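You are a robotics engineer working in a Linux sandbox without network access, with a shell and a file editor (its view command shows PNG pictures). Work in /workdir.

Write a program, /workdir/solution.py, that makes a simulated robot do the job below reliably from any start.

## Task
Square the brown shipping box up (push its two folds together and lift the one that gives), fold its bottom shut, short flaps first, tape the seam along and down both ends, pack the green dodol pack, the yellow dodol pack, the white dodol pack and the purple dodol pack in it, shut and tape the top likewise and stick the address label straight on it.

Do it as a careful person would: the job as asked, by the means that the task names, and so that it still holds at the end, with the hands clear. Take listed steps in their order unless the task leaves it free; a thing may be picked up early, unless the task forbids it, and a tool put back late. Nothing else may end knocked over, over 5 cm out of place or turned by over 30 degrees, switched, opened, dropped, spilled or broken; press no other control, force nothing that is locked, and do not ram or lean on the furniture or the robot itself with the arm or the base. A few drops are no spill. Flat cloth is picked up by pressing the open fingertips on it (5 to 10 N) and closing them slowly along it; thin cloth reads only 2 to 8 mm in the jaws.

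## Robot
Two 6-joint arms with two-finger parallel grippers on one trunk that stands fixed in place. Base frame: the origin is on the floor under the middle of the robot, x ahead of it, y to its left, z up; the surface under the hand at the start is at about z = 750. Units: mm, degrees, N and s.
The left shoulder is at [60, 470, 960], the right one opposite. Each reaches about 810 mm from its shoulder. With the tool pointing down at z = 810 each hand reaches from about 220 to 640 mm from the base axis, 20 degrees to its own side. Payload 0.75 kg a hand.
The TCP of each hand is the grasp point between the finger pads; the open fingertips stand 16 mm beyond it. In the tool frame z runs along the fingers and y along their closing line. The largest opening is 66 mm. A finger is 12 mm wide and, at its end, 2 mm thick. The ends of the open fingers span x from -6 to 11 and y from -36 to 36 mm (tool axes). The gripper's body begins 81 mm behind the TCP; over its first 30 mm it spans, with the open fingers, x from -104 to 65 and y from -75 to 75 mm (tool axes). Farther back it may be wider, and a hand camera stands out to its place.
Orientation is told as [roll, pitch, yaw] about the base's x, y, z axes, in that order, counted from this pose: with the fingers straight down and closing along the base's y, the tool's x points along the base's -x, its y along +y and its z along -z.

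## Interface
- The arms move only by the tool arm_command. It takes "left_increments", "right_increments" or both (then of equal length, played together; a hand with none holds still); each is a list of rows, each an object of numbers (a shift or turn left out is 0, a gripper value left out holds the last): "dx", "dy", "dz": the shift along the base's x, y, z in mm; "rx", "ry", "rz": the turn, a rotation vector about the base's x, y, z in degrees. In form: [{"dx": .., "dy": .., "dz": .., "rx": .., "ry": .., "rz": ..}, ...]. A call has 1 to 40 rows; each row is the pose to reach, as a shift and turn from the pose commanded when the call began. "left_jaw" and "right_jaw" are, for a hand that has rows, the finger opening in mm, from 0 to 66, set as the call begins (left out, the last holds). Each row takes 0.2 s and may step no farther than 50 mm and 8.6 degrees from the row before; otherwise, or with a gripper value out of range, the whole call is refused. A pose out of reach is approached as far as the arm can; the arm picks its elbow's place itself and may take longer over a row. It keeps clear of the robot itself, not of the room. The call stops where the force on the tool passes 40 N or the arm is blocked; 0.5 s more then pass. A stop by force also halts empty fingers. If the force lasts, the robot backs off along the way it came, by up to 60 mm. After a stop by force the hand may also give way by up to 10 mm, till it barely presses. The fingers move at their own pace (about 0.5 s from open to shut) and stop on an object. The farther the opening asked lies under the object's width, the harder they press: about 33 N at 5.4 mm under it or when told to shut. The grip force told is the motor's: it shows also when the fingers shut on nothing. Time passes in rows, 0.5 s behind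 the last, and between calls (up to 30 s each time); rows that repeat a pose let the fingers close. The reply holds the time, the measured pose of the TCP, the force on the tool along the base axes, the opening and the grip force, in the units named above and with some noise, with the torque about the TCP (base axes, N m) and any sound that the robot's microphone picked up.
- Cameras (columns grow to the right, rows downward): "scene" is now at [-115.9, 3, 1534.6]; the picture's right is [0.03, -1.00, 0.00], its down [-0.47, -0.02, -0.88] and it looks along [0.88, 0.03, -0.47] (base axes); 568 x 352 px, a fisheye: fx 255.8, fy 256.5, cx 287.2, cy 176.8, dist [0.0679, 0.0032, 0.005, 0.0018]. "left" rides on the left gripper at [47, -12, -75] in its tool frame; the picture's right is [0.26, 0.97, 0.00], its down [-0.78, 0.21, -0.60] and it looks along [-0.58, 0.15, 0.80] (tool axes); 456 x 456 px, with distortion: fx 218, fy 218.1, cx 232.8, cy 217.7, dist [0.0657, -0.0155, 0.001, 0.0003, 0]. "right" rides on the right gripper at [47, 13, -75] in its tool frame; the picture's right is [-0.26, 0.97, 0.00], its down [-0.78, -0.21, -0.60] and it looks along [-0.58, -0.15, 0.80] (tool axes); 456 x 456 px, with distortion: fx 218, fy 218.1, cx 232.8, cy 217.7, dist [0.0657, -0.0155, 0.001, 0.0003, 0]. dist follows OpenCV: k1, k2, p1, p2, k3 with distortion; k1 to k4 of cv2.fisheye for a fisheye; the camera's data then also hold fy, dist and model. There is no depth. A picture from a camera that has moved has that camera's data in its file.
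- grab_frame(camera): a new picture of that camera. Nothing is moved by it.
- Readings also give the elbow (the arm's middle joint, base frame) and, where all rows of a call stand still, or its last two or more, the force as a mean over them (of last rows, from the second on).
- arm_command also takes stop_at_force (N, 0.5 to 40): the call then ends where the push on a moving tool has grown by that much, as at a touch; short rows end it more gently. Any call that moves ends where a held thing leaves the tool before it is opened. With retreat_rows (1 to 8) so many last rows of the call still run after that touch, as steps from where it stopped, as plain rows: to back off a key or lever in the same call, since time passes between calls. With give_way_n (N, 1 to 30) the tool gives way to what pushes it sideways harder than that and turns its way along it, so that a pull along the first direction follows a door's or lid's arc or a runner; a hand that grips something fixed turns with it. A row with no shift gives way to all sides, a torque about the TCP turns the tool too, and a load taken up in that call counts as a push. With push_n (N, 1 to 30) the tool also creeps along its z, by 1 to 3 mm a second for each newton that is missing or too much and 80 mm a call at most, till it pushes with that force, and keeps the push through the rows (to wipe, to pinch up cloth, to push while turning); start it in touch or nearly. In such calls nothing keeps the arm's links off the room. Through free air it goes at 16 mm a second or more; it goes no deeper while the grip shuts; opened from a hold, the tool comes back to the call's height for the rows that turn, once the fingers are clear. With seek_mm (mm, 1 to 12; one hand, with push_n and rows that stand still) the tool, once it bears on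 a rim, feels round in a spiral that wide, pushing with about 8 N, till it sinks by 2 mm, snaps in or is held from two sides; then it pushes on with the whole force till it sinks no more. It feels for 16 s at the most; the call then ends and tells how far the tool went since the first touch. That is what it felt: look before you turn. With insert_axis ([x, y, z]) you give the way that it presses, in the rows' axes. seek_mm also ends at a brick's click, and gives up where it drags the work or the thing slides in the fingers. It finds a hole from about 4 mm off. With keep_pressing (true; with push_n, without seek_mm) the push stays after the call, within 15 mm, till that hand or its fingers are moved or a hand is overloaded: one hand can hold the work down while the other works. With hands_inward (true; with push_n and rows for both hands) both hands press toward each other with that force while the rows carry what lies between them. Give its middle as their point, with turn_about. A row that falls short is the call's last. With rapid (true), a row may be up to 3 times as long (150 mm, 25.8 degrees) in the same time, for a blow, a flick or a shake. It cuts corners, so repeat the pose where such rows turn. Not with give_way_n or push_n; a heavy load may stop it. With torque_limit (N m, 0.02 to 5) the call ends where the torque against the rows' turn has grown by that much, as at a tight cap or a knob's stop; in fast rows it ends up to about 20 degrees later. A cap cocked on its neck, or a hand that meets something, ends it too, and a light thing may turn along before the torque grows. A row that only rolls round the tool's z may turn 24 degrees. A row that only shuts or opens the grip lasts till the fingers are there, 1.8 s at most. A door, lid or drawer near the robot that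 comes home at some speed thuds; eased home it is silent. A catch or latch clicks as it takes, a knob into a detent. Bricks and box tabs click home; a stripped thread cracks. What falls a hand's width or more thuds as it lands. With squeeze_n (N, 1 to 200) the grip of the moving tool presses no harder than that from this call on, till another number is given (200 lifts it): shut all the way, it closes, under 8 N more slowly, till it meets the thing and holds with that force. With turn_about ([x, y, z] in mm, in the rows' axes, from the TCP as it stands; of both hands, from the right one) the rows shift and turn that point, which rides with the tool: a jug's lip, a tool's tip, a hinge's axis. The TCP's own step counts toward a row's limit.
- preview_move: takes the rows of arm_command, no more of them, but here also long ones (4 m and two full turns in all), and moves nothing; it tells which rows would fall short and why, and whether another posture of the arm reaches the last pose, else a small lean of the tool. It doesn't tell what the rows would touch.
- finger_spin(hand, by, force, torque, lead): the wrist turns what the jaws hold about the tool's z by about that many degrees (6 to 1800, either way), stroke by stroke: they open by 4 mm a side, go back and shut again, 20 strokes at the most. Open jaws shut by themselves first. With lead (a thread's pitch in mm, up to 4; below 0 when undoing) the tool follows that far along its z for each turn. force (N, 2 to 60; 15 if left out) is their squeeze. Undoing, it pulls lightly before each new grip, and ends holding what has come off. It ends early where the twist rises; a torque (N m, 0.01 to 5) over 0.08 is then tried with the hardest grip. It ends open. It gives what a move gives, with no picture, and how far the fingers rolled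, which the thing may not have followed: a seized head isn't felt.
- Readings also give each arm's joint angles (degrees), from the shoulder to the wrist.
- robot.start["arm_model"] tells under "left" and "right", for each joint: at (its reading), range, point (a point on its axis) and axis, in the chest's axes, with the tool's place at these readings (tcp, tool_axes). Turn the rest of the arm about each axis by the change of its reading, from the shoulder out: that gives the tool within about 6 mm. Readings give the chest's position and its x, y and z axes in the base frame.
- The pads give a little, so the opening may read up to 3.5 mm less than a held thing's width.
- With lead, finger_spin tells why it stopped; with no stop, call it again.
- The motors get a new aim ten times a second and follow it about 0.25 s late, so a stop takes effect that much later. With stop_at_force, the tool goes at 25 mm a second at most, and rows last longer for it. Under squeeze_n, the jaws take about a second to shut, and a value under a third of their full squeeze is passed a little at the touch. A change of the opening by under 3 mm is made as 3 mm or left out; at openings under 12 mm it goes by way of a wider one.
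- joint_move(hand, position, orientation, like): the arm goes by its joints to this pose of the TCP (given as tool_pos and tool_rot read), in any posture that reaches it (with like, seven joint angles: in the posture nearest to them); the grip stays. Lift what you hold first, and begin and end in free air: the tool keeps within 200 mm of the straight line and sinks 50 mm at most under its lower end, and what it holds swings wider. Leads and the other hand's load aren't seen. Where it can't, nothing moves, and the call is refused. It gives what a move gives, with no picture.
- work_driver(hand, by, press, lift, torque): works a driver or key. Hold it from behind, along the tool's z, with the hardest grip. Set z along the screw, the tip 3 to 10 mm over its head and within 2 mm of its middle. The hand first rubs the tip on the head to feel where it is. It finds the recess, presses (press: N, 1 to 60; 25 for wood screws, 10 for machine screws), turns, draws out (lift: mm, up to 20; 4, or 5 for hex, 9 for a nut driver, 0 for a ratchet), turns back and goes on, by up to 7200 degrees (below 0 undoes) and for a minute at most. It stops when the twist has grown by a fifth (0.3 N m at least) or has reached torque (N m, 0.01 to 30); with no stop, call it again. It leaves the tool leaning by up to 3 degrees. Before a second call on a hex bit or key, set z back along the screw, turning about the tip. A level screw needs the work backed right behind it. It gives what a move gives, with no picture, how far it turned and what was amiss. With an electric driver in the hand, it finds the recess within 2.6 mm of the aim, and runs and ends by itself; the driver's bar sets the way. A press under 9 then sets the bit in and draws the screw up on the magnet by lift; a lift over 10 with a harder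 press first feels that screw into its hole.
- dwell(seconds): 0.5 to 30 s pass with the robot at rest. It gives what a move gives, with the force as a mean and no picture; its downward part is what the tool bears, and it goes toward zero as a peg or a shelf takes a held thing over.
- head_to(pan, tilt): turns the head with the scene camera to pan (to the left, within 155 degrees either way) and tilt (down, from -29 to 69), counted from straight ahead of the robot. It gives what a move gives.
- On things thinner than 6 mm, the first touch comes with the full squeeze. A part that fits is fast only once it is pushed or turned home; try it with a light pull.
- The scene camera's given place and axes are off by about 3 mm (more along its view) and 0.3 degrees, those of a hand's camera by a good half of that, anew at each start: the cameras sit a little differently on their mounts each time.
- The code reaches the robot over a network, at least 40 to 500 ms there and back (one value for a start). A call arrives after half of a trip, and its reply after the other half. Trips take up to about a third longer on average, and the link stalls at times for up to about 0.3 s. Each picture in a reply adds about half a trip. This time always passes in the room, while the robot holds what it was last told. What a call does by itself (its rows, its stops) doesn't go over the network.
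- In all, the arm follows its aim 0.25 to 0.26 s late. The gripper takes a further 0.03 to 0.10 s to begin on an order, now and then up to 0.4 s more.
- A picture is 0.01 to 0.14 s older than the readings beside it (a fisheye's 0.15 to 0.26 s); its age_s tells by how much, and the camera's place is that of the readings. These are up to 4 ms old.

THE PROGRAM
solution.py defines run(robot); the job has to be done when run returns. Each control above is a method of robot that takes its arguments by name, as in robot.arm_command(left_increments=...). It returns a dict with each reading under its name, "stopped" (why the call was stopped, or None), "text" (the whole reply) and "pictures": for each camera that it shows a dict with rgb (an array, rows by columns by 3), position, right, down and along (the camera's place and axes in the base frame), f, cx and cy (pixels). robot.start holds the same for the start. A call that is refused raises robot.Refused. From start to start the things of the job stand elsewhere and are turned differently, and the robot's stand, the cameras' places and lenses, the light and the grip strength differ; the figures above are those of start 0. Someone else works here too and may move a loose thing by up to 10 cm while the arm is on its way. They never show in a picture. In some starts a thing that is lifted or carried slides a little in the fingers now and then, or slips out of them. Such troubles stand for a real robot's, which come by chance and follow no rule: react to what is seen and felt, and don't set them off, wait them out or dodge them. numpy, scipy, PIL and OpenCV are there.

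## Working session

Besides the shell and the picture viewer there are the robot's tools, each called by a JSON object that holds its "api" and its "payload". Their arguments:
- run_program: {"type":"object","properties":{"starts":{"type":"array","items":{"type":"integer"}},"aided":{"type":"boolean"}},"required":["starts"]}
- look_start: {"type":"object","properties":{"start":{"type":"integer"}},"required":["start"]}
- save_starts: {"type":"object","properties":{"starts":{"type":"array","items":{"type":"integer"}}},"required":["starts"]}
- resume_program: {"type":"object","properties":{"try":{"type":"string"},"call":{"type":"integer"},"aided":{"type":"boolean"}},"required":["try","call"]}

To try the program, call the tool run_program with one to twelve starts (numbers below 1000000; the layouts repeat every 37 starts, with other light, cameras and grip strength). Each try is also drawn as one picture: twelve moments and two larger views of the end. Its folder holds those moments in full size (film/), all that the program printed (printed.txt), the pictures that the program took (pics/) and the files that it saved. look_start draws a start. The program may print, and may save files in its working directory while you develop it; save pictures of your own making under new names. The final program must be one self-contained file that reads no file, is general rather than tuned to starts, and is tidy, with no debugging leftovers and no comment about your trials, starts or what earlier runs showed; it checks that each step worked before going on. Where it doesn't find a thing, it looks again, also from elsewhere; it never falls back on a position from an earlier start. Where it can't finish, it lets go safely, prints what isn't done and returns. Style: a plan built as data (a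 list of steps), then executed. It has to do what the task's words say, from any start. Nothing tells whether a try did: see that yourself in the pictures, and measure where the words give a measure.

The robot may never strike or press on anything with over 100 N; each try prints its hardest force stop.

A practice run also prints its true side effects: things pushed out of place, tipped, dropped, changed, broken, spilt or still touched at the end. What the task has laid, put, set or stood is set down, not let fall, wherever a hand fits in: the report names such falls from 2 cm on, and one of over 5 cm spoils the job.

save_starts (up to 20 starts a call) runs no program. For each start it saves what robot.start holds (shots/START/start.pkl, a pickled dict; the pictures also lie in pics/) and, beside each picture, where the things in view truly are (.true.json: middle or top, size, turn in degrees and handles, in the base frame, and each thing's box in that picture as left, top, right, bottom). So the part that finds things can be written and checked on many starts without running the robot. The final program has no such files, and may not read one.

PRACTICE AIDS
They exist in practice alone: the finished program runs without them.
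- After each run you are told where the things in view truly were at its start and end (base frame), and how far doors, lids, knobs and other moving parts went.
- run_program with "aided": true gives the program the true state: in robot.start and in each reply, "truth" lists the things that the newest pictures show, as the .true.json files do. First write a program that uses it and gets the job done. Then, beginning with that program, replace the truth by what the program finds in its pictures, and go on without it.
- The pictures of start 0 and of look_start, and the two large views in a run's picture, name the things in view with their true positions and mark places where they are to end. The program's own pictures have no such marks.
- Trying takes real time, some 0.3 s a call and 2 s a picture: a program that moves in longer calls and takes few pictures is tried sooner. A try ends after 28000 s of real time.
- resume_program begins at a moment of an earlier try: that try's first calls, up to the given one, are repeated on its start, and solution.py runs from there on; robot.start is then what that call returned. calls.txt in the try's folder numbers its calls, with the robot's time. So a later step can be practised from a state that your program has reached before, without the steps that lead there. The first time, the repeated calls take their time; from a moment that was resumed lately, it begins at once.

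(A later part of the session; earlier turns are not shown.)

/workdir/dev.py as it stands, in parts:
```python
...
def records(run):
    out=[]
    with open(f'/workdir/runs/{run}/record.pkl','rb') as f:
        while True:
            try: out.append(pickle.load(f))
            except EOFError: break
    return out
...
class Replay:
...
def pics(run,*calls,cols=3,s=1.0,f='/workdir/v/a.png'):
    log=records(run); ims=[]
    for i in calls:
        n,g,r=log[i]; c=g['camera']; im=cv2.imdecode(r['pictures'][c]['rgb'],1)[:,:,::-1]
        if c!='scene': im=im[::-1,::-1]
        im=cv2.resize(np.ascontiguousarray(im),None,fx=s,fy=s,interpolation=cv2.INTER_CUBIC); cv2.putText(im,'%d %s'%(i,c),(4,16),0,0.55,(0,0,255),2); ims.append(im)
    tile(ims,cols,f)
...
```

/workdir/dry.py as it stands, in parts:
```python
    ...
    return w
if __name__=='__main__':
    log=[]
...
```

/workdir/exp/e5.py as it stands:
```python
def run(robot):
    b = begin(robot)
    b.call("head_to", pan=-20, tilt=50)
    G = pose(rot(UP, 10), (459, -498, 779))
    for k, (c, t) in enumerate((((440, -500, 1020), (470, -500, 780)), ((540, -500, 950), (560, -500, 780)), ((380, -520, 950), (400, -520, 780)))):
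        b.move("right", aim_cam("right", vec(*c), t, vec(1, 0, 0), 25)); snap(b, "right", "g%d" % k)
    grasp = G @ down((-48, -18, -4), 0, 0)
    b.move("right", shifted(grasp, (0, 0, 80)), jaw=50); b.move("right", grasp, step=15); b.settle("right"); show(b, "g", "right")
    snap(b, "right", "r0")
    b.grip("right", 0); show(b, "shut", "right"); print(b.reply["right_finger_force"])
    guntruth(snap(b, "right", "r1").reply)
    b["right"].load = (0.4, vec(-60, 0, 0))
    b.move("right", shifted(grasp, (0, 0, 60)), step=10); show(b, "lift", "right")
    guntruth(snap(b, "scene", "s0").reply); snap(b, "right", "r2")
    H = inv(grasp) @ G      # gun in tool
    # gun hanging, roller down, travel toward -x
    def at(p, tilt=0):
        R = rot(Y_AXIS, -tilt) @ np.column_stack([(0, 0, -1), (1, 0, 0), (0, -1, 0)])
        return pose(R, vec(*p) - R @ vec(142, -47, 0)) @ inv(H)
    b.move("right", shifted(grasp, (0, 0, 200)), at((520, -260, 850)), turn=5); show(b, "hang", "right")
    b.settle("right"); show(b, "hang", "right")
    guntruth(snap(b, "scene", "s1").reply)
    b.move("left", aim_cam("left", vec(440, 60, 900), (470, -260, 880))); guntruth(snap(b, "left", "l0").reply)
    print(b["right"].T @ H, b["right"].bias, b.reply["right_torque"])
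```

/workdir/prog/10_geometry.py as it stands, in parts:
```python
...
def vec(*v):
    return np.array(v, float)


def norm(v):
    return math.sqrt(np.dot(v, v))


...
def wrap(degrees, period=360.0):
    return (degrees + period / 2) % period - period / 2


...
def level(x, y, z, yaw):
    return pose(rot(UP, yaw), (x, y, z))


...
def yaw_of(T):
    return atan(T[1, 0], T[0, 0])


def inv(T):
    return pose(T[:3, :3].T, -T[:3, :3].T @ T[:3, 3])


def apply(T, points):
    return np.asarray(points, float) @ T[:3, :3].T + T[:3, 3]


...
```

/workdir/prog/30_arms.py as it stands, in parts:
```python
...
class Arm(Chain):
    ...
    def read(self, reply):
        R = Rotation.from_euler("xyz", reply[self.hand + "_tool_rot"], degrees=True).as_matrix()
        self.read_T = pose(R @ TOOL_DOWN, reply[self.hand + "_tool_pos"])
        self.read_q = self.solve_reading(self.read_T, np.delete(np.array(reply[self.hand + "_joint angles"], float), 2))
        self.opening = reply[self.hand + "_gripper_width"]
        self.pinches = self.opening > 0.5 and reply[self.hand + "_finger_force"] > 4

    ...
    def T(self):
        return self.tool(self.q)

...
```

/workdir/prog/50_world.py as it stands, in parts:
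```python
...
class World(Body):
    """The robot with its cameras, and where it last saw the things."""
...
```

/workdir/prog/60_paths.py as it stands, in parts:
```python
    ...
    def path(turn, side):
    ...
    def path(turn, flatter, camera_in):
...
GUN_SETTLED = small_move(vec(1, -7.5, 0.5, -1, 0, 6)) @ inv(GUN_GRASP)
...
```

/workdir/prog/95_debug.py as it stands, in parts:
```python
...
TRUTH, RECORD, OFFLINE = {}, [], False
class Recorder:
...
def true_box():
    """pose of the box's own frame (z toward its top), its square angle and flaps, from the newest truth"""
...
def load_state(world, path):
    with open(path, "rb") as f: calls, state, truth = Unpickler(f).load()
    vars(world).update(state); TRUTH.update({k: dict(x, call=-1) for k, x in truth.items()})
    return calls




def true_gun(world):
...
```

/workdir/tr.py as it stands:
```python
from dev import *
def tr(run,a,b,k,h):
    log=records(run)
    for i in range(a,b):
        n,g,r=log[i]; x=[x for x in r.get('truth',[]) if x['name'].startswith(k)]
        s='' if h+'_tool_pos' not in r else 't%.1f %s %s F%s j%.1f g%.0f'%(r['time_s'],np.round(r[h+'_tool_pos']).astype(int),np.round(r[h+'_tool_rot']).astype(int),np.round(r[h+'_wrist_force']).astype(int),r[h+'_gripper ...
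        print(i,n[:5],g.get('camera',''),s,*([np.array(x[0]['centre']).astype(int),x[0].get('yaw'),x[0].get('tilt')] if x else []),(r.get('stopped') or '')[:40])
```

```bash
cd /workdir && sed -n 80,140p dev.py; python3 - <<'E'
from tr import *
log=records('091_start24')
for i in range(368,412):
    n,g,r=log[i]
    t={x['name']:x for x in r.get('truth',[])}
    b=t.get('brown shipping box')
    s=''
    if 'left_tool_pos' in r: s='L%s F%s R%s F%s'%tuple(np.round(r[k]).astype(int) for k in('left_tool_pos','left_wrist_force','right_tool_pos','right_wrist_force'))
    print(i,n[:5],g.get('camera',''),[k[0] for k in g if k.endswith('incre'+'ments')],s,(np.round(b['centre']).astype(int),b['yaw']) if b else '')
E
```

```text
    return w,views
def why(hand,paths,k=None):
    c=Chain(hand)
    for p in (paths if isinstance(paths,list) else [paths])[:k]:
        print(len(c.courses(whole(p))),*['%s%s'%(n,[x.round().astype(int).tolist() for x in c.postures(pushing(leg[-1])[0])[:1]]) for n,leg in p.items()])
def hands_gap(TL,TR,ol=66,orr=66): return min(hand_solids(ol).at(TL).distance(apply(TR,hand_points(orr))).min(),hand_solids(orr).at(TR).distance(apply(TL,hand_points(ol))).min())
def top(w,*clouds,s=0.6):
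    im=np.full((int(620*s),int(1300*s),3),255,np.uint8); P=lambda p:(int((520-p[1])*s),int((800-p[0])*s))
    for p in BENCH_MAP[::2,::2].reshape(-1,3)[w.bare[::2,::2].ravel()>0]: im[P(p)[1],P(p)[0]]=(255,200,150)
    for c,col in zip(clouds,((0,0,255),(0,160,0))):
        for p in c[c[:,2]<800]: cv2.circle(im,P(p),0,col,-1)
    for n,T in w.places.items():
        cv2.polylines(im,[cv2.convexHull(np.array([P(p) for p in w.shapes[n].at(T).points()]))],True,(0,0,0),1); cv2.putText(im,n[0],P(T[:3,3]),0,0.4,(0,0,0))
    cv2.polylines(im,[cv2.convexHull(np.array([P(p) for p in w.box.solids().points()]))],True,(0,100,180),2)
    cv2.rectangle(im,(0,0),im.shape[1::-1],(0,0,0)); return im
def trace(run,a,b=None,hands='lr'):
    log=records(run)
    for i in range(a,min(b or 9999,len(log))):
        n,g,r=log[i]
        if n=='grab_frame': print(i,'pic',g['camera']); continue
        if 'refused' in r: print(i,n,'REFUSED',r['refused'][:200]); continue
        s=' | '.join('%s %s F%s j%.1f'%(h[0],np.round(r[h+'_tool_pos']).astype(int),np.round(r[h+'_wrist_force']).astype(int),r[h+'_gripper_width']) for h in SIDE if h[0] in hands)
        extra=[l for l in r['text'].split('\n') if 'heard' in l or 'reach' in l or 'stopped' in l]
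        print(i,n[:5],'t%.0f'%r['time_s'],s,*extra)
def pics(run,*calls,cols=3,s=1.0,f='/workdir/v/a.png'):
    log=records(run); ims=[]
    for i in calls:
        n,g,r=log[i]; c=g['camera']; im=cv2.imdecode(r['pictures'][c]['rgb'],1)[:,:,::-1]
        if c!='scene': im=im[::-1,::-1]
        im=cv2.resize(np.ascontiguousarray(im),None,fx=s,fy=s,interpolation=cv2.INTER_CUBIC); cv2.putText(im,'%d %s'%(i,c),(4,16),0,0.55,(0,0,255),2); ims.append(im)
    tile(ims,cols,f)
def world_at(run,state,call,log=None):
    log=log or records(run); w=World(Recorder(Replay(run))); load_state(w,f'/workdir/runs/{run}/state%02d.pkl'%state)
    r=[x[2] for x in log[:call+1] if 'left_tool_pos' in x[2]][-1]
    for a in w.arms.values(): a.read(r)
    return w
def replay(run,state):
    """a world that replays a record from a saved state on"""
    with open(f'/workdir/runs/{run}/state%02d.pkl'%state,'rb') as f: calls=Unpickler(f).load()[0]
    R=Replay(run); w=World(Recorder(R)); load_state(w,f'/workdir/runs/{run}/state%02d.pkl'%state); R.i=calls
    w.reply=[x[2] for x in R.log[:calls] if 'left_tool_pos' in x[2]][-1]; w.R=R
    return w
def jac(c,q):
    T=c.tool(q); J=[]
    for e in np.eye(6):
        U=c.tool(q+0.01*e); J.append(np.r_[(U[:3,3]-T[:3,3])/1000,np.radians(rotvec(U[:3,:3]@T[:3,:3].T))]/np.radians(0.01))
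    return np.array(J).T

def view_at(w,i):
    log=w.R.log; w.R.i=i; r=[x[2] for x in log[:i] if 'left_tool_pos' in x[2]][-1]
    for a in w.arms.values(): a.read(r)
    return w.look(log[i][1]['camera'])
368 arm_c  [] L[371 -24 835] F[ 3 -3  3] R[ 365 -523 1180] F[0 1 0] (array([422,  35, 800]), -26.0)
369 arm_c  [] L[372 -24 825] F[-3  5  6] R[ 365 -523 1180] F[0 0 1] (array([422,  35, 800]), -26.0)
370 arm_c  [] L[372 -24 822] F[-2  3  3] R[ 365 -523 1180] F[0 0 0] (array([422,  35, 800]), -26.0)
371 arm_c  [] L[358 -21 982] F[  9 -19   3] R[ 365 -523 1180] F[0 0 1] (array([422,  35, 800]), -26.0)
372 grab_ left []  (array([422,  35, 800]), -26.0)
373 arm_c  [] L[358 -21 981] F[  8 -18   3] R[ 365 -523 1180] F[-1  0  0] (array([422,  35, 800]), -26.0)
374 arm_c  [] L[259  52 969] F[  2 -12  -2] R[ 365 -523 1180] F[0 0 0] (array([422,  35, 800]), -26.0)
375 arm_c  [] L[258  53 969] F[ 0 -8 -2] R[ 456 -130  981] F[-14 -12  -5] (array([422,  35, 800]), -26.0)
376 grab_ left []  (array([422,  35, 800]), -26.0)
377 grab_ right []  (array([422,  35, 800]), -26.0)
378 grab_ scene []  (array([422,  35, 800]), -26.0)
379 arm_c  [] L[260  50 909] F[ 0 -3  4] R[ 454 -130  920] F[2 1 4] (array([422,  35, 800]), -26.0)
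380 arm_c  [] L[339  11 852] F[-3  5  6] R[382 -95 866] F[1 4 7] (array([422,  35, 800]), -26.0)
381 arm_c  [] L[339  11 850] F[-2  5  5] R[365 -94 850] F[ 4  4 17] (array([422,  35, 800]), -26.0)
382 arm_c  [] L[262  52 967] F[  4 -12  -2] R[365 -94 850] F[ 4  4 19] (array([422,  35, 800]), -26.0)
383 arm_c  [] L[261  53 967] F[  3 -10  -3] R[365 -94 850] F[ 4  4 18] (array([422,  35, 800]), -26.0)
384 arm_c  [] L[ 381  507 1157] F[ 2 -1 -6] R[365 -94 849] F[ 2  2 18] (array([422,  35, 800]), -26.0)
385 arm_c  [] L[448  88 969] F[-12   7   0] R[365 -94 849] F[ 2  1 17] (array([422,  35, 800]), -26.0)
386 grab_ left []  (array([422,  35, 800]), -26.0)
387 grab_ scene []  (array([422,  35, 800]), -26.0)
388 arm_c  [] L[443  89 908] F[ 4 -1  3] R[365 -94 849] F[ 2  2 18] (array([422,  35, 800]), -26.0)
389 arm_c  [] L[362  14 866] F[ 12 -10   2] R[365 -94 849] F[ 2  2 18] (array([422,  35, 800]), -26.0)
390 arm_c  [] L[361  14 866] F[10 -9  2] R[366 -90 970] F[ 0  0 -6] (array([422,  35, 800]), -26.0)
391 arm_c  [] L[360  15 866] F[ 7 -4  1] R[ 330 -173  978] F[9 7 0] (array([422,  35, 800]), -26.0)
392 grab_ right []  (array([422,  35, 800]), -26.0)
393 grab_ scene []  (array([422,  35, 800]), -26.0)
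394 arm_c  [] L[360  15 866] F[ 5 -5  2] R[ 329 -180  912] F[0 1 4] (array([422,  35, 800]), -26.0)
395 arm_c  [] L[360  16 866] F[ 4 -3  2] R[345 -62 868] F[ 5 -2 10] (array([415,  65, 800]), -11.0)
396 arm_c  [] L[360  16 866] F[ 4 -2  1] R[332 -71 869] F[9 9 5] (array([415,  65, 800]), -11.0)
397 dwell  [] L[360  16 867] F[ 2 -1  2] R[331 -73 869] F[4 6 5] (array([415,  65, 800]), -11.0)
398 arm_c  [] L[365 -19 870] F[-4  6  0] R[331 -73 869] F[2 3 5] (array([415,  65, 800]), -11.0)
399 arm_c  [] L[365 -22 864] F[-10  20  21] R[330 -75 867] F[0 1 2] (array([415,  65, 800]), -11.0)
400 arm_c  [] L[365 -22 864] F[-9 17 20] R[ 320 -116  953] F[ 8  8 -2] (array([415,  64, 800]), -11.0)
401 arm_c  [] L[365 -22 864] F[-8 17 21] R[ 320 -117  952] F[ 6  8 -1] (array([415,  64, 800]), -11.0)
402 arm_c  [] L[366 -23 864] F[-8 15 22] R[ 489 -610  855] F[ 2 -1  5] (array([415,  64, 800]), -11.0)
403 grab_ right []  (array([415,  64, 800]), -11.0)
404 arm_c  [] L[366 -23 864] F[-8 14 22] R[ 484 -613  777] F[-7  4  6] (array([415,  64, 800]), -11.0)
405 arm_c  [] L[366 -23 864] F[-7 13 21] R[ 484 -613  777] F[-8  4  4] (array([415,  64, 800]), -11.0)
406 arm_c  [] L[366 -23 864] F[-7 12 23] R[ 484 -610  852] F[  1   0 -12] (array([415,  64, 800]), -11.0)
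407 grab_ scene []  (array([415,  64, 800]), -11.0)
408 arm_c  [] L[366 -23 864] F[-6 11 23] R[ 367 -520 1174] F[ 2 -1 -9] (array([415,  63, 800]), -11.0)
409 grab_ scene []  (array([415,  63, 800]), -11.0)
410 arm_c  [] L[366 -24 864] F[-6 10 22] R[ 326 -121 1029] F[2 1 2] (array([415,  63, 800]), -11.0)
411 grab_ right []  (array([415,  63, 800]), -11.0)
```

```bash
cd /workdir && python3 - <<'E'
from tr import *
pics('091_start24',392,393,407,cols=3,s=1.2)
log=records('091_start24')
for i in (393,394,395,396):
    print(i,[(x['name'][19:],np.round(x['centre']).astype(int).tolist(),x.get('turned_to',x.get('angle'))) for x in log[i][2]['truth'] if 'flap' in x['name']])
print([x for x in log[393][2]['truth'] if 'flap' in x['name']][0])
for run in ('091_start24','091_start25','091_start26','091_start27','091_start28','091_start20'):
    log=records(run); out=[]; last=None
    for i,(n,g,r) in enumerate(log):
        b=[x for x in r.get('truth',[]) if x['name']=='brown shipping box']
        if b and abs(b[0]['centre'][2]-800)<3:
            c=(*np.round(b[0]['centre'][:2]).astype(int).tolist(),b[0]['yaw'])
            if last is None or abs(c[2]-last[2])>=2 or norm(vec(*c[:2])-last[:2])>5: out.append((i,)+c); last=c
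    print(run,out)
E
```

```text
393 [('front top flap', [404, -1, 850], None), ('left top flap', [325, -8, 844], None), ('back top flap', [350, -126, 887], None), ('left bottom flap', [325, -8, 755], None), ('right top flap', [452, -71, 845], None), ('front bottom flap', [404, -1, 752], None), ('back bottom flap', [373, -78, 752], None)]
394 [('front top flap', [404, -1, 850], None), ('left top flap', [325, -8, 844], None), ('back top flap', [350, -126, 887], None), ('left bottom flap', [325, -8, 755], None), ('right top flap', [452, -71, 845], None), ('front bottom flap', [404, -1, 752], None), ('back bottom flap', [373, -78, 752], None)]
395 [('left top flap', [332, -1, 844], None), ('front top flap', [407, 25, 849], None), ('back top flap', [396, -57, 850], None), ('left bottom flap', [332, -1, 755], None), ('right top flap', [471, -31, 844], None), ('back bottom flap', [396, -57, 752], None), ('front bottom flap', [407, 25, 752], None), ('right bottom flap', [471, -31, 755], None)]
396 [('left top flap', [332, -1, 844], None), ('front top flap', [407, 25, 850], None), ('back top flap', [396, -57, 852], None), ('left bottom flap', [332, -1, 755], None), ('right top flap', [471, -31, 844], None), ('front bottom flap', [407, 25, 752], None), ('back bottom flap', [396, -57, 752], None), ('right bottom flap', [471, -31, 755], None)]
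{'name': 'brown shipping box front top flap', 'centre': [404.0, -1.0, 850.0], 'handles': [[390.0, -30.0, 852.0]], 'moves': 'turns', 'axis': [0.9, -0.43, 0.0], 'pivot': [422.0, 35.0, 848.0], 'now': 87.1, 'shut_open': [90.0, 0.0]}
091_start24 [(156, 402, -40, -116.0), (274, 451, -125, -122.0), (284, 418, 28, -27.0), (285, 423, 35, -26.0), (395, 415, 65, -11.0)]
091_start25 [(195, 391, -258, -89.0), (319, 450, -127, -122.0), (331, 413, 35, -26.0), (466, 411, 53, -17.0), (499, 417, 52, -17.0)]
091_start26 [(151, 410, -154, -90.0), (344, 447, -127, -123.0), (356, 413, 33, -26.0), (515, 418, 30, -25.0)]
091_start27 [(147, 455, -195, -96.0), (280, 449, -125, -121.0), (292, 418, 30, -26.0)]
091_start28 [(174, 464, -127, -89.0), (301, 451, -121, -122.0), (313, 422, 33, -26.0), (425, 418, 45, -20.0)]
091_start20 [(162, 434, -150, -84.0), (282, 451, -128, -121.0), (293, 415, 31, -26.0), (416, 411, 36, -22.0)]
```

View /workdir/v/a.png

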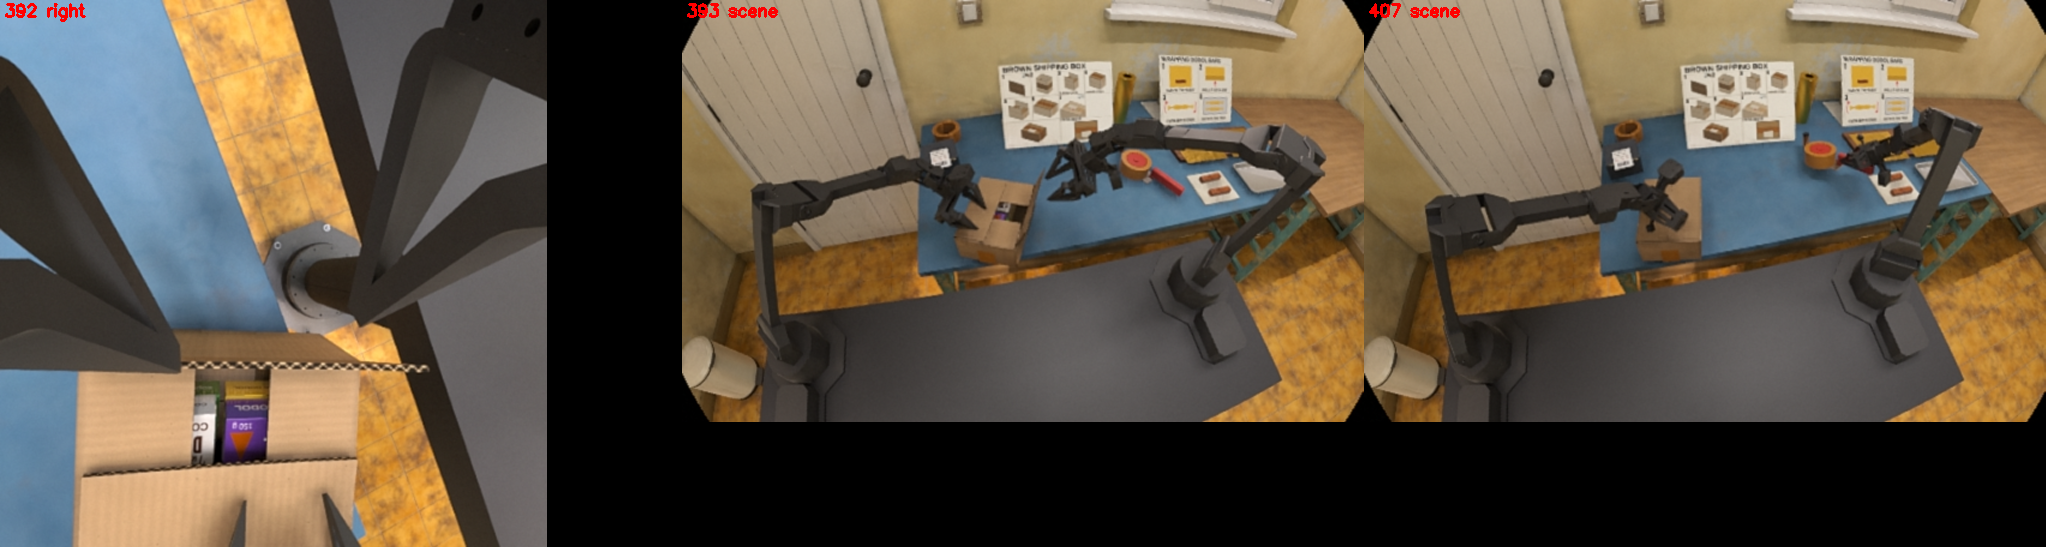

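```bash
cd /workdir && cat rips.py; python3 rips.py 091_start21 091_start26 091_start25 091_start27 091_start20 091_start28 091_start24; grep -n "def tell_roller" -A22 prog/95_debug.py
```

```text
from dev import *
for run in sorted(sum((glob.glob('runs/'+a+'*') for a in sys.argv[1:]),[])):
    run=run[5:]; log=records(run); s=''; on=False
    for i,(n,a,r) in enumerate(log):
        if n!='arm_command' or 'right_gripper_width' not in r: continue
        held=19<r['right_gripper_width']<26 and r['right_tool_pos'][2]>900 and r['right_tool_pos'][1]>-200
        if held:
            h=''.join({'rip':'r','snap':'S'}.get(x,'?') for x in re.findall(r"\w+"," ".join(re.findall(r"heard:(.*)",r["text"]))))
            if not on: s+='\n%s@%d '%(run[1:3]+'_'+run[9:],i)
            s+=(h+' ') if h else '.'
        on=held
    print(s.strip())
91_20@232 ..r ...r rrrr r r rrrr r r rr r ....S ...
91_20@432 ..r .....r rrr rr .rrrr rr .rr .r .S ...
91_21@294 ..r ........rrr r .rrrrr rr .rr ....r ...S ...
91_21@366 ..r ........rrr rr .rrrrr r .rrr ......r .S ...
91_21@439 ..r ....r rrrr r .rrrrr rr .rr .....r ....S ...
91_24@228 ..r ...r rrrr rr .rrrr r r rr r .S ...
91_24@410 .
91_25@266 ..r ....r rrrr r r rrrr r r rr ....r ..S ...
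91_25@482 r .......r .Sr Srrrrr r .rrrrr rr .rr .r .S ...
91_26@224 ..r ...r rrrr r .rrrrr rr .rrr .r ...S ...
91_26@290 ..r ....r rrr r r rrrr rr .rr ....r ..S ...
91_26@495 ..r ....r rrrr r .rrrrr rr .rr ...r .S ...
91_27@220 ..r ...r rrrr r .rrrrr rr .rr ..........r ....S ...
91_27@425 r ......r Sr Srrrr r .rrrrr rr .rr ..r .S ...
91_28@247 ..r ...r rrrr r .rrrrr rr .rr ....r ....S ...
91_28@441 ..r ...r rrrr r .rrrrr r .rrr .r .S ...
112:def tell_roller(world):
113-    R = world["right"]; t = true_box(); lid = world.box.lid
114-    if t: lid = level(*t[0][:2, 3], lid[2, 3], yaw_of(lid) + wrap(yaw_of(t[0]) - yaw_of(lid), 180))
115-    G = inv(lid) @ true_gun(world); K = inv(world.box.lid) @ R.T @ R.in_hand
116-    print("k%.0f,%.0f" % tuple(apply(K, ROLLER)[[0, 2]]), "T%.0f,%.0f" % tuple(apply(G, (141, -48, 0))[[0, 2]]), said(world), end="|"); world.sounds.clear()
117-
118-
119-def said(world):
120-    return "".join({"rip": "r", "snap": "S"}.get(s, " " + s + " ") for s in world.sounds)
```

```bash
cd /workdir && sed -n 60,111p prog/95_debug.py; python3 - <<'E'
from tr import *
log=records('091_start21')
for a,b in ((290,310),(364,378),(437,449)):
  for i in range(a,b):
    n,g,r=log[i]
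    t={x['name']:x for x in r.get('truth',[])}
    bx=t.get('brown shipping box'); gn=t.get('red tape gun')
    s=''
    if 'left_tool_pos' in r: s='R%s F%s j%.1f'%(np.round(r['right_tool_pos']).astype(int),np.round(r['right_wrist_force']).astype(int),r['right_gripper_width'])
    print(i,n[:5],g.get('camera',''),s,(np.round(bx['centre']).astype(int).tolist(),bx['yaw']) if bx else '',gn['centre'] if gn else '',*re.findall(r"heard:(.*)",r.get('text','')))
  print()
E
```

```text
    R = Rotation.align_vectors(Q - Q.mean(0), P - P.mean(0))[0].as_matrix()
    return pose(R, Q.mean(0) - R @ P.mean(0)), square, flaps


def place_error(A, B, period=360):
    return "-" if B is None else "%.1f %.1f %.1f" % (*(A[:2, 3] - B[:2, 3]), wrap(yaw_of(A) - yaw_of(B), period))


def box_report(world):
    t = true_box(); B = world.box
    if B is None: return ""
    s = "box %s %.0f %.0f %.0f sq %.0f %s" % (B.stance[0], *B.place[:2, 3], yaw_of(B.place), B.square, B.flaps.round().astype(int))
    if t is None: return s
    T, square, flaps = t; D = inv(B.middle) @ T; own = T[:3, :3].T @ B.middle[:3, :3]
    end = int(own[2, 2] > 0); N = np.array([-Y, -X, Y, X]); order = [int(np.argmax(N @ own @ n)) for n in N]
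    e = inv(B.place)[:3, :3] @ (B.middle[:3, 3] - T[:3, 3])
    return s + " TRUE sq %.0f %s err %.1f %.1f %.1f yaw %.1f tilt %.0f" % (square, flaps[end][order].round().astype(int), *e, wrap(yaw_of(B.middle) - yaw_of(T), 180), acos(abs(D[2, 2]))) + (" low %s" % flaps[1 - end].round().astype(int) if np.abs(flaps[1 - end] - 90 * (B.stance == "upright")).max() > 4 else "")


def save_state(world, index):
    if OFFLINE: return
    state = {k: v for k, v in vars(world).items() if k not in ("robot", "reply")}
    with open("state%02d.pkl" % index, "wb") as f: Pickler(f).dump((len(RECORD), state, dict(TRUTH)))


class Pickler(pickle.Pickler):
    def persistent_id(self, x):
        if isinstance(x, type) and x.__name__ in ("Arm", "Chain", "Box", "Solids", "View", "Layout"): return x.__name__


class Unpickler(pickle.Unpickler):
    def persistent_load(self, name): return globals()[name]


def load_state(world, path):
    with open(path, "rb") as f: calls, state, truth = Unpickler(f).load()
    vars(world).update(state); TRUTH.update({k: dict(x, call=-1) for k, x in truth.items()})
    return calls




def true_gun(world):
    from scipy.optimize import least_squares
    x, arm = TRUTH["red tape gun"], world["right"]
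    make = lambda p: arm.T @ small_move(p) @ arm.in_hand
    def res(p):
        G = make(p)
        return np.r_[G[:3, 3] - x["centre"], apply(G, (-93.6, -18, 0)) - x["handles"][0], acos(G[2, 2]) - x["tilt"], p[:3] * (0.3, 0, 0.3), p[3:] * 0.02]
    return make(least_squares(res, np.zeros(6)).x)


290 grab_ scene  ([341, -121, 879], -25.0) [479.0, -374.0, 847.0]
291 arm_c  R[ 488 -240 1156] F[15  4  3] j21.8 ([341, -121, 879], -25.0) [503.0, -251.0, 1108.0]
292 grab_ scene  ([341, -121, 879], -25.0) [503.0, -251.0, 1108.0]
293 grab_ right  ([341, -121, 879], -25.0) [503.0, -251.0, 1108.0]
294 arm_c  R[ 523 -116 1090] F[17  9  2] j21.8 ([341, -121, 879], -25.0) [538.0, -127.0, 1041.0]
295 arm_c  R[ 519 -116 1090] F[17  8  0] j21.8 ([340, -124, 879], -25.0) [536.0, -128.0, 1041.0]
296 arm_c  R[ 506 -101 1090] F[19  5 -1] j22.8 ([340, -123, 879], -25.0) [526.0, -114.0, 1042.0]  rip
297 arm_c  R[ 506 -100 1089] F[21  7  3] j22.8 ([340, -123, 879], -25.0) [526.0, -113.0, 1041.0]
298 arm_c  R[ 505 -100 1085] F[22  8  1] j22.8 ([340, -123, 879], -25.0) [526.0, -113.0, 1038.0]
299 arm_c  R[ 505 -101 1082] F[22  7  2] j22.8 ([340, -123, 879], -25.0) [525.0, -113.0, 1035.0]
300 arm_c  R[ 505 -100 1081] F[21  7  1] j22.8 ([340, -123, 879], -25.0) [526.0, -113.0, 1034.0]
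301 arm_c  R[ 505 -100 1079] F[20  6  1] j22.8 ([340, -123, 879], -25.0) [525.0, -113.0, 1032.0]
302 arm_c  R[ 504 -100 1076] F[18  6  0] j22.8 ([340, -123, 879], -25.0) [525.0, -113.0, 1029.0]
303 arm_c  R[ 505 -100 1074] F[18  6  2] j22.8 ([340, -123, 879], -25.0) [526.0, -113.0, 1027.0]
304 arm_c  R[ 505 -100 1070] F[20  7  0] j22.8 ([340, -123, 879], -25.0) [525.0, -113.0, 1023.0]
305 arm_c  R[ 442  -80 1137] F[12  9  8] j21.8 ([340, -124, 879], -25.0) [464.0, -94.0, 1087.0]  rip, rip, rip
306 arm_c  R[ 405  -62 1137] F[10  9  8] j21.8 ([339, -124, 879], -25.0) [430.0, -78.0, 1089.0]  rip
307 arm_c  R[ 404  -62 1138] F[8 7 5] j21.8 ([340, -122, 879], -25.0) [430.0, -78.0, 1089.0]
308 arm_c  R[ 226   17 1108] F[  2 -11  -1] j21.8 ([341, -120, 879], -25.0) [274.0, -10.0, 1080.0]  rip, rip, rip, rip, rip
309 arm_c  R[ 190   34 1099] F[  3 -10  -2] j21.8 ([341, -120, 879], -25.0) [241.0, 6.0, 1075.0]  rip, rip

364 grab_ scene  ([354, -137, 879], -23.0) [520.0, -257.0, 1111.0]
365 grab_ right  ([354, -137, 879], -23.0) [520.0, -257.0, 1111.0]
366 arm_c  R[ 533 -124 1087] F[19  9  2] j21.7 ([354, -137, 879], -23.0) [550.0, -132.0, 1040.0]
367 arm_c  R[ 530 -125 1087] F[20  8  1] j21.7 ([353, -139, 879], -23.0) [548.0, -134.0, 1040.0]
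368 arm_c  R[ 517 -111 1089] F[20  5 -1] j22.5 ([353, -138, 879], -23.0) [538.0, -121.0, 1043.0]  rip
369 arm_c  R[ 516 -110 1088] F[22  8  2] j22.5 ([353, -138, 879], -23.0) [538.0, -120.0, 1041.0]
370 arm_c  R[ 516 -110 1084] F[23  7  2] j22.5 ([353, -138, 879], -23.0) [538.0, -120.0, 1038.0]
371 arm_c  R[ 516 -110 1081] F[22  7  2] j22.5 ([353, -138, 879], -23.0) [538.0, -120.0, 1035.0]
372 arm_c  R[ 516 -110 1079] F[19  6 -2] j22.7 ([353, -138, 879], -23.0) [538.0, -119.0, 1033.0]
373 arm_c  R[ 516 -110 1079] F[15  2 -3] j22.7 ([353, -138, 879], -23.0) [538.0, -119.0, 1033.0]
374 arm_c  R[ 516 -110 1077] F[20  6  1] j22.7 ([353, -138, 879], -23.0) [538.0, -119.0, 1032.0]
375 arm_c  R[ 516 -110 1074] F[19  5  2] j22.7 ([353, -138, 879], -23.0) [538.0, -119.0, 1029.0]
376 arm_c  R[ 516 -109 1073] F[17  5  1] j22.7 ([353, -138, 879], -23.0) [538.0, -119.0, 1027.0]
377 arm_c  R[ 451  -92 1135] F[12  7  8] j21.7 ([352, -139, 878], -23.0) [474.0, -102.0, 1087.0]  rip, rip, rip

437 grab_ scene  ([370, -142, 879], -21.0) [536.0, -262.0, 1111.0]
438 grab_ right  ([370, -142, 879], -21.0) [536.0, -262.0, 1111.0]
439 arm_c  R[ 550 -125 1092] F[21  9  2] j21.8 ([370, -142, 879], -21.0) [566.0, -137.0, 1042.0]
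440 arm_c  R[ 547 -126 1092] F[21  8  2] j21.8 ([370, -142, 879], -21.0) [563.0, -138.0, 1042.0]
441 arm_c  R[ 535 -110 1092] F[17  4 -3] j22.5 ([370, -142, 879], -21.0) [555.0, -123.0, 1043.0]  rip
442 arm_c  R[ 534 -109 1090] F[24  7  1] j22.7 ([370, -141, 879], -21.0) [554.0, -122.0, 1041.0]
443 arm_c  R[ 533 -110 1088] F[25  8  1] j22.7 ([370, -141, 879], -21.0) [554.0, -123.0, 1039.0]
444 arm_c  R[ 533 -110 1085] F[22  7  2] j22.7 ([370, -141, 879], -21.0) [554.0, -123.0, 1036.0]
445 arm_c  R[ 533 -110 1085] F[20  6  1] j22.8 ([370, -141, 879], -21.0) [554.0, -122.0, 1036.0]
446 arm_c  R[ 533 -109 1081] F[21  5  2] j22.8 ([370, -141, 879], -21.0) [554.0, -122.0, 1033.0]  rip
447 arm_c  R[ 464  -90 1138] F[13  6  9] j21.8 ([370, -142, 879], -21.0) [486.0, -105.0, 1088.0]  rip, rip, rip, rip
448 arm_c  R[ 432  -77 1139] F[7 5 2] j21.8 ([370, -142, 879], -21.0) [457.0, -92.0, 1089.0]  rip
```

```bash
cd /workdir && sed -n 1,59p prog/95_debug.py | grep -v '^$' | cut -c1-220
```

```text
# ---------------------------------------------------------------- development only
import pickle, sys, time, traceback, os
np.set_printoptions(precision=1, suppress=True, linewidth=200)
TRUTH, RECORD, OFFLINE = {}, [], False
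class Recorder:
    def __init__(self, robot):
        self.robot, self.Refused, self.start = robot, robot.Refused, robot.start
        if len(robot.start.get("pictures", {})) < 3:
            self.start = dict(robot.start, pictures=pickle.load(open("/workdir/shots/0/start.pkl", "rb"))["pictures"])
            if "left_tool_pos" not in self.start: self.start = dict(robot.dwell(seconds=0.5), pictures=self.start["pictures"])
        self.note("start", {}, self.start)
    def note(self, name, arguments, reply):
        TRUTH.update({x["name"].replace("brown shipping box", "box"): dict(x, call=len(RECORD)) for x in reply.get("truth", [])})
        if OFFLINE: RECORD.append(None); return
        r = dict(reply)
        r["pictures"] = {c: dict(p, rgb=cv2.imencode(".png", np.asarray(p["rgb"]))[1]) for c, p in reply.get("pictures", {}).items()}
        RECORD.append(None)
        with open("record.pkl", "ab") as f: pickle.dump((name, {k: v for k, v in arguments.items() if "increments" not in k}, r), f)
    def __getattr__(self, name):
        def call(**arguments):
            try: reply = getattr(self.robot, name)(**arguments)
            except self.Refused as e:
                self.note(name, arguments, {"refused": str(e)}); raise
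            self.note(name, arguments, reply)
            return reply
        return call
def true_place(name):
    x = TRUTH.get({"gun": "red tape gun", "feeder": "address label"}.get(name, name + " dodol pack"))
    if x is None: return None
    if name == "feeder": return level(*x["centre"][:2], 825, x["yaw"] + 90) @ inv(LABEL_ON_FEEDER)
    return level(*x["centre"][:2], x["foot_top_z"][0], x["yaw"])
def true_box():
    """pose of the box's own frame (z toward its top), its square angle and flaps, from the newest truth"""
    parts = {k: x for k, x in TRUTH.items() if k == "box" or k.startswith("box ") and "now" in x}
    if not parts: return None
    newest = max(x["call"] for x in parts.values())
    square = 2
    walls = [(x["call"], 180 - x["now"] if "back" in k else x["now"]) for k, x in parts.items() if "wall" in k]
    if walls: square = max(walls)[1]
    flaps = np.zeros((2, 4)); M = box_solids(square, OPEN, OPEN).middles; P, Q = [], []
    for w, n in enumerate(("front", "right", "back", "left")):
        x = parts.get("box %s wall" % n if w else "box")
        if x and x["call"] == newest: P.append(M[w]); Q.append(x["centre"])
        for e, s in ((0, -1), (1, 1)):
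            x = parts.get("box %s %s flap" % (n, ("bottom", "top")[e]))
            if x: flaps[e, w] = x["now"]
            if x and x["call"] == newest: P.append(M[w] + UP * s * HALF_HEIGHT[w]); Q.append(x["pivot"])
    P, Q = np.array(P), np.array(Q, float)
    if len(P) < 3 or np.linalg.svd(P - P.mean(0))[1][1] < 20: return None
```

```bash
cd /workdir && cat > roller.py <<'E'
"""roller.py RUN [pass]: the true roller in the true lid's frame through the tape passes"""
from dev import *
def passes(run):
    log=records(run); TRUTH.clear(); out=[]; on=False; w=None
    w=World(Recorder(Replay(run))); load_state(w,f'/workdir/runs/{run}/state06.pkl' if os.path.exists(f'/workdir/runs/{run}/state06.pkl') else sorted(glob.glob(f'/workdir/runs/{run}/state*.pkl'))[0]); TRUTH.clear()
    w['right'].in_hand=GUN_SETTLED
    for i,(n,a,r) in enumerate(log):
        TRUTH.update({x["name"].replace("brown shipping box","box"):dict(x,call=i) for x in r.get("truth",[])})
        if n!='arm_command' or 'right_gripper_width' not in r: continue
        held=19<r['right_gripper_width']<26 and r['right_tool_pos'][2]>900 and r['right_tool_pos'][1]>-200
        if held:
            if not on: out.append([])
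            for x in w.arms.values(): x.read(r)
            t=true_box(); g=TRUTH.get('red tape gun')
            h=''.join({'rip':'r','snap':'S'}.get(x,'?') for x in re.findall(r"\w+"," ".join(re.findall(r"heard:(.*)",r["text"]))))
            if t is None or g is None or g['call']!=i: out[-1].append((i,None,h,r)); on=held; continue
            lid=level(*t[0][:2,3],t[0][2,3]+51.5,wrap(yaw_of(t[0])+26,180)-26)
            G=inv(lid)@true_gun(w)
            out[-1].append((i,G,h,r))
        on=held
    return out
if __name__=='__main__':
    for k,p in enumerate(passes(sys.argv[1])):
        if len(sys.argv)>2 and str(k) not in sys.argv[2]: continue
        print('pass',k,'grip %.0f'%p[0][3]['right_finger_force'],' '.join('%d:'%i*(j%5==0)+('?' if G is None else '(%.0f,%.0f,%.0f j%.1f)'%(*apply(G,(141,-48,0)),r['right_gripper_width']))+h for j,(i,G,h,r) in enumerate(p[:int(os.environ.get('N',99))])))
E
N=12 python3 roller.py 091_start21; N=8 python3 roller.py 091_start26;  N=12 python3 roller.py 091_start25; N=8 python3 roller.py 091_start28
```

```text
pass 0 grip 33 294:(127,7,-29 j21.8) (129,7,-30 j21.8) (127,15,-33 j22.8)r (127,15,-34 j22.8) (127,15,-37 j22.8) 299:(126,14,-40 j22.8) (129,15,-41 j22.8) (127,14,-44 j22.8) (126,14,-46 j22.8) (129,14,-49 j22.8) 304:(127,14,-53 j22.8) (65,8,12 j21.8)rrr
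pass 1 grip 33 366:(128,7,-31 j21.7) (128,7,-31 j21.7) (127,14,-32 j22.5)r (127,15,-34 j22.5) (127,14,-37 j22.5) 371:(128,14,-40 j22.5) (128,15,-43 j22.7) (127,15,-42 j22.7) (128,15,-44 j22.7) (128,15,-47 j22.7) 376:(128,17,-48 j22.7) (63,12,12 j21.7)rrr
pass 2 grip 33 439:(129,7,-28 j21.8) (127,5,-28 j21.8) (127,15,-32 j22.5)r (126,15,-34 j22.7) (128,13,-36 j22.7) 444:(129,13,-39 j22.7) (128,14,-39 j22.8) (128,15,-42 j22.8)r (62,8,12 j21.8)rrrr (37,9,12 j21.8)r 449:(37,9,12 j21.8) (-56,4,12 j21.8)rrrrr
pass 0 grip 33 224:(128,4,-29 j21.7) (128,3,-29 j21.7) (126,11,-33 j22.6)r (128,11,-33 j22.6) (126,14,-37 j22.6) 229:(128,14,-39 j22.6) (128,14,-41 j22.6)r (60,4,12 j21.7)rrrr
pass 1 grip 33 290:(128,6,-30 j21.7) (128,8,-30 j21.7) (127,15,-33 j22.9)r (128,14,-33 j22.6) (127,13,-34 j22.6) 295:(126,14,-38 j22.6) (126,14,-40 j22.9) (127,14,-45 j22.9)r
pass 2 grip 32 495:(127,-0,-31 j21.7) (128,-2,-31 j21.7) (126,7,-33 j22.6)r (127,6,-36 j22.6) (127,9,-37 j22.6) 500:(125,10,-39 j22.9) (126,10,-39 j22.9) (126,10,-44 j22.9)r
pass 0 grip 34 266:(128,2,-28 j21.8) (128,-0,-29 j21.8) (127,3,-31 j22.9)r (127,2,-33 j22.9) (128,3,-35 j22.9) 271:(128,3,-38 j22.9) (127,6,-39 j22.9) (127,6,-43 j22.9)r (60,3,11 j21.8)rrrr (36,2,11 j21.8)r 276:(35,-0,11 j21.8)r (-52,-5,12 j21.8)rrrr
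pass 1 grip 33 482:(127,-2,-30 j21.8)r (127,-3,-28 j21.8) (127,7,-31 j22.9) (126,10,-32 j22.9) (127,10,-35 j22.9) 487:(127,9,-35 j22.9) (126,10,-35 j22.9) (126,12,-38 j22.9) (127,12,-42 j22.9)r (125,12,-48 j22.9) 492:(125,12,-54 j22.9)Sr (63,2,11 j21.8)Srrrrr
pass 0 grip 31 247:(126,3,-31 j21.8) (128,1,-32 j21.8) (128,10,-34 j22.9)r (127,11,-33 j22.9) (126,11,-36 j22.9) 252:(127,11,-39 j22.9) (127,11,-43 j22.9)r (59,3,12 j21.8)rrrr
pass 1 grip 31 441:(129,1,-33 j21.8) (129,-1,-32 j21.8) (127,9,-35 j22.9)r (128,10,-35 j22.9) (128,10,-38 j22.9) 446:(127,10,-41 j22.9) (125,10,-44 j22.9)r (56,0,11 j21.8)rrrr
```

```bash
cd /workdir && cat > rollstat.py <<'E'
from roller import *
rows={0:[],1:[]}
for run in sorted(sum((glob.glob('runs/'+a+'*') for a in sys.argv[1:]),[])):
    run=run[5:]
    try: ps=passes(run)
    except Exception as e: print(run,e); continue
    for p in ps:
        P=[(apply(G,(141,-48,0)),h,r) for i,G,h,r in p if G is not None]
        if len(P)<8: continue
        top=int(P[0][2]['right_tool_pos'][2]<1060)
        def ys(f): 
            v=[x[1] for x,h,r in P if f(x,r)]; return np.median(v) if v else np.nan
        a=[P[1][0][1], ys(lambda x,r:x[0]>120 and r['right_gripper_width']>22.1), ys(lambda x,r:20<x[0]<75 and x[2]<16), ys(lambda x,r:-100<x[0]<-30 and x[2]<16), ys(lambda x,r:-131<x[0]<-118 and x[2]<-15)]
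        rows[top].append(a); print(run[1:3]+'_'+run[9:],'bt'[top],np.round(a).astype(int).tolist(),''.join(h for x,h,r in P).count('r'),end='; ')
print()
for k,v in rows.items(): print('bt'[k],len(v),np.nanmean(v,0),np.nanstd(v,0),np.nanmin(v,0),np.nanmax(v,0))
E
timeout 550 python3 rollstat.py 084 085 088 091 2>&1 | grep -v Warn | sed 's/-9223372036854775808/nan/g'
```

```text
84_10 b [4, 11, 6, -5, 2] 17; 84_10 t [2, 12, 5, -3, -1] 17; 84_11 b [0, 8, 1, -5, -7] 17; 84_11 t [0, 10, -1, -6, -6] 18; 84_4 b [4, 11, 5, -3, 2] 17; 84_4 t [0, 9, 3, -1, 2] 17; 84_8 b [5, 13, 8, 2, 7] 16; 84_8 t [3, 15, 9, 0, 2] 18; 84_9 b [2, 7, 4, -7, -14] 14; 85_12 b [6, 13, 6, -4, -3] 17; 85_12 t [-4, 9, -3, -7, -1] 17; 85_13 b [3, 10, 3, -6, -4] 17; 85_13 t [-1, 12, 4, -1, 1] 17; 85_15 b [0, 4, -4, -12, -26] 14; 85_15 b [3, 12, 10, -5, -8] 17; 85_15 t [-5, 0, -5, -8, -5] 17; 85_16 b [3, 9, 5, -4, -2] 17; 85_16 t [1, 12, 1, -2, 5] 20; 85_17 b [5, 11, 6, -6, -7] 16; 85_17 t [-1, 8, -2, -8, -3] 17; 85_18 b [7, 12, 6, -2, 6] 17; 85_18 t [1, 11, 2, -2, 4] 17; 85_19 b [4, 12, 5, -7, -2] 17; 85_19 t [0, 12, 3, -2, -1] 17; 88_14 b [5, 10, 2, -6, -6] 17; 88_14 t [-4, 2, 15, 17, 11] 14; 88_22 b [5, 10, 5, -3, -1] 17; 88_22 t [-2, 9, 6, -1, 3] 17; 88_23 b [3, 11, 1, -8, -10] 17; 88_23 t [1, 13, 4, -2, 1] 18; 88_3 b [7, 13, 5, -1, 6] 17; 88_3 t [1, 10, 3, -2, -1] 17; 88_36 b [3, 10, 3, -4, -4] 16; 88_9 b [2, 10, 5, -5, -11] 17; 88_9 t [2, 11, 4, -2, -4] 17; 91_20 b [2, 9, 3, -6, -7] 17; 91_20 t [1, 13, 5, -2, 2] 16; 91_21 b [7, 14, 8, -2, 8] 15; 91_21 b [7, 15, 11, 2, 5] 16; 91_21 b [5, 14, 9, 2, 7] 17; 91_24 b [5, 12, 4, -2, -9] 17; 91_25 b [0, 3, 2, -5, 3] 17; 91_25 t [-3, 10, 2, -3, -6] 19; 91_26 b [3, 14, 4, -4, 0] 18; 91_26 b [8, 14, 5, -6, 2] 16; 91_26 t [-2, 10, 2, -4, 1] 17; 91_27 b [0, 5, 1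, -7, -10] 17; 91_27 t [0, 9, 3, 2, 6] 18; 91_28 b [1, 11, 3, -4, -2] 17; 91_28 t [-1, 10, 1, -2, -5] 17; 
b 29 [ 3.8 10.5  4.5 -4.3 -2.9] [2.3 3.  3.1 3.  7.4] [ -0.4   2.9  -4.4 -11.9 -25.5] [ 7.8 14.6 11.5  2.4  8.3]
t 21 [-0.4  9.9  2.9 -1.8  0.1] [2.1 3.3 4.1 4.8 4.1] [-4.8 -0.5 -5.  -7.9 -6.4] [ 3.5 14.8 14.9 16.6 10.6]
```

```bash
cd /workdir && cat > rollstat2.py <<'E'
from dev import *
def passes(run):
    log=records(run); TRUTH.clear(); out=[]; on=False
    w=World(Recorder(Replay(run))); load_state(w,f'/workdir/runs/{run}/state06.pkl' if os.path.exists(f'/workdir/runs/{run}/state06.pkl') else sorted(glob.glob(f'/workdir/runs/{run}/state*.pkl'))[-1]); TRUTH.clear()
    w['right'].in_hand=GUN_SETTLED
    for i,(n,a,r) in enumerate(log):
        TRUTH.update({x["name"].replace("brown shipping box","box"):dict(x,call=i) for x in r.get("truth",[])})
        if n!='arm_command' or 'right_gripper_width' not in r: continue
        held=19<r['right_gripper_width']<26 and r['right_tool_pos'][2]>900 and r['right_tool_pos'][1]>-200
        if held:
            if not on: out.append([])
            for x in w.arms.values(): x.read(r)
            t=true_box(); g=TRUTH.get('red tape gun')
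            if t is not None and g is not None and g['call']==i:
                out[-1].append((level(*t[0][:2,3],t[0][2,3]+51.5,wrap(yaw_of(t[0])+26,180)-26),true_gun(w),w['right'].T,r))
        on=held
    return out
rows={0:[],1:[]}
for run in sorted(sum((glob.glob('runs/'+a+'*') for a in sys.argv[1:]),[])):
    run=run[5:]
    for p in passes(run):
        if len(p)<8: continue
        lid0,G0,T0,r0=p[1]; H=inv(T0)@G0; top=int(r0['right_tool_pos'][2]<1060); RO=(141,-48,0)
        P=[(apply(inv(lid)@G,RO),apply(inv(lid0)@G,RO)[1],apply(inv(lid0)@T@H,RO)[1],r) for lid,G,T,r in p]; y0=P[1][0][1]
        def ys(f):
            v=[(k-y0,g-k,x[1]-g) for x,g,k,r in P if f(x,r)]; return np.median(v,0) if v else np.full(3,np.nan)
        rows[top].append(np.array([ys(lambda x,r:x[0]>120 and r['right_gripper_width']>22.1), ys(lambda x,r:20<x[0]<75 and x[2]<16), ys(lambda x,r:-100<x[0]<-30 and x[2]<16), ys(lambda x,r:-131<x[0]<-118 and x[2]<-15)]).T)
        if np.nanmax(np.abs(rows[top][-1][1:]))>8: print(run,'bt'[top],rows[top][-1].round().tolist())
for k,v in rows.items():
    for j,n in enumerate(('arm','in hand','box')): print('bt'[k],n,np.nanmean(v,0)[j],np.nanstd(v,0)[j])
E
timeout 550 python3 rollstat2.py 084 085 088 091 2>&1 | grep -v Warn
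```

```text
084_start11 b [[8.0, 2.0, 3.0, 3.0], [1.0, -1.0, -4.0, -10.0], [-1.0, -0.0, -5.0, -0.0]]
084_start11 t [[10.0, 1.0, -1.0, 3.0], [0.0, -3.0, -5.0, -10.0], [0.0, 0.0, 0.0, 0.0]]
084_start9 b [[8.0, 6.0, 2.0, 3.0], [-2.0, -4.0, -2.0, -7.0], [-0.0, 1.0, -9.0, -12.0]]
085_start15 b [[9.0, 4.0, 2.0, 1.0], [-4.0, -9.0, -6.0, -17.0], [-0.0, 1.0, -8.0, -10.0]]
085_start17 b [[7.0, 2.0, 0.0, 0.0], [-1.0, -2.0, -6.0, -9.0], [-1.0, 0.0, -6.0, -3.0]]
085_start17 t [[10.0, 4.0, 3.0, 4.0], [0.0, -4.0, -9.0, -5.0], [0.0, 0.0, 0.0, -1.0]]
088_start14 t [[8.0, 4.0, 3.0, 6.0], [-2.0, 15.0, 17.0, 9.0], [0.0, 0.0, 0.0, -0.0]]
088_start23 b [[8.0, 1.0, 0.0, 0.0], [1.0, -3.0, -4.0, -10.0], [-1.0, -0.0, -7.0, -4.0]]
091_start20 b [[8.0, 3.0, 3.0, 3.0], [-0.0, -2.0, -6.0, -8.0], [-1.0, -0.0, -5.0, -3.0]]
091_start21 b [[9.0, 4.0, -1.0, -1.0], [1.0, -0.0, -3.0, -6.0], [-1.0, -0.0, -0.0, 9.0]]
091_start24 b [[9.0, 4.0, -1.0, -1.0], [-1.0, -4.0, -4.0, -9.0], [-2.0, -1.0, -4.0, -4.0]]
091_start26 b [[9.0, 2.0, -1.0, -1.0], [0.0, -1.0, -3.0, -3.0], [-3.0, -3.0, -10.0, -3.0]]
b arm [ 7.9  2.3 -0.1  0.2] [0.8 1.4 1.9 1.9]
b in hand [-0.1 -1.2 -2.9 -6.1] [1.6 2.  1.6 3.2]
b box [-1.1 -0.2 -5.1 -0.8] [0.7 0.9 2.  4.5]
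t arm [9.6 3.1 0.9 3.2] [1.1 1.3 1.8 2.6]
t in hand [ 0.8  0.2 -2.  -2. ] [1.6 3.7 4.9 3.7]
t box [-0.  -0.1 -0.1 -0.6] [0.1 0.2 0.3 0.7]
```

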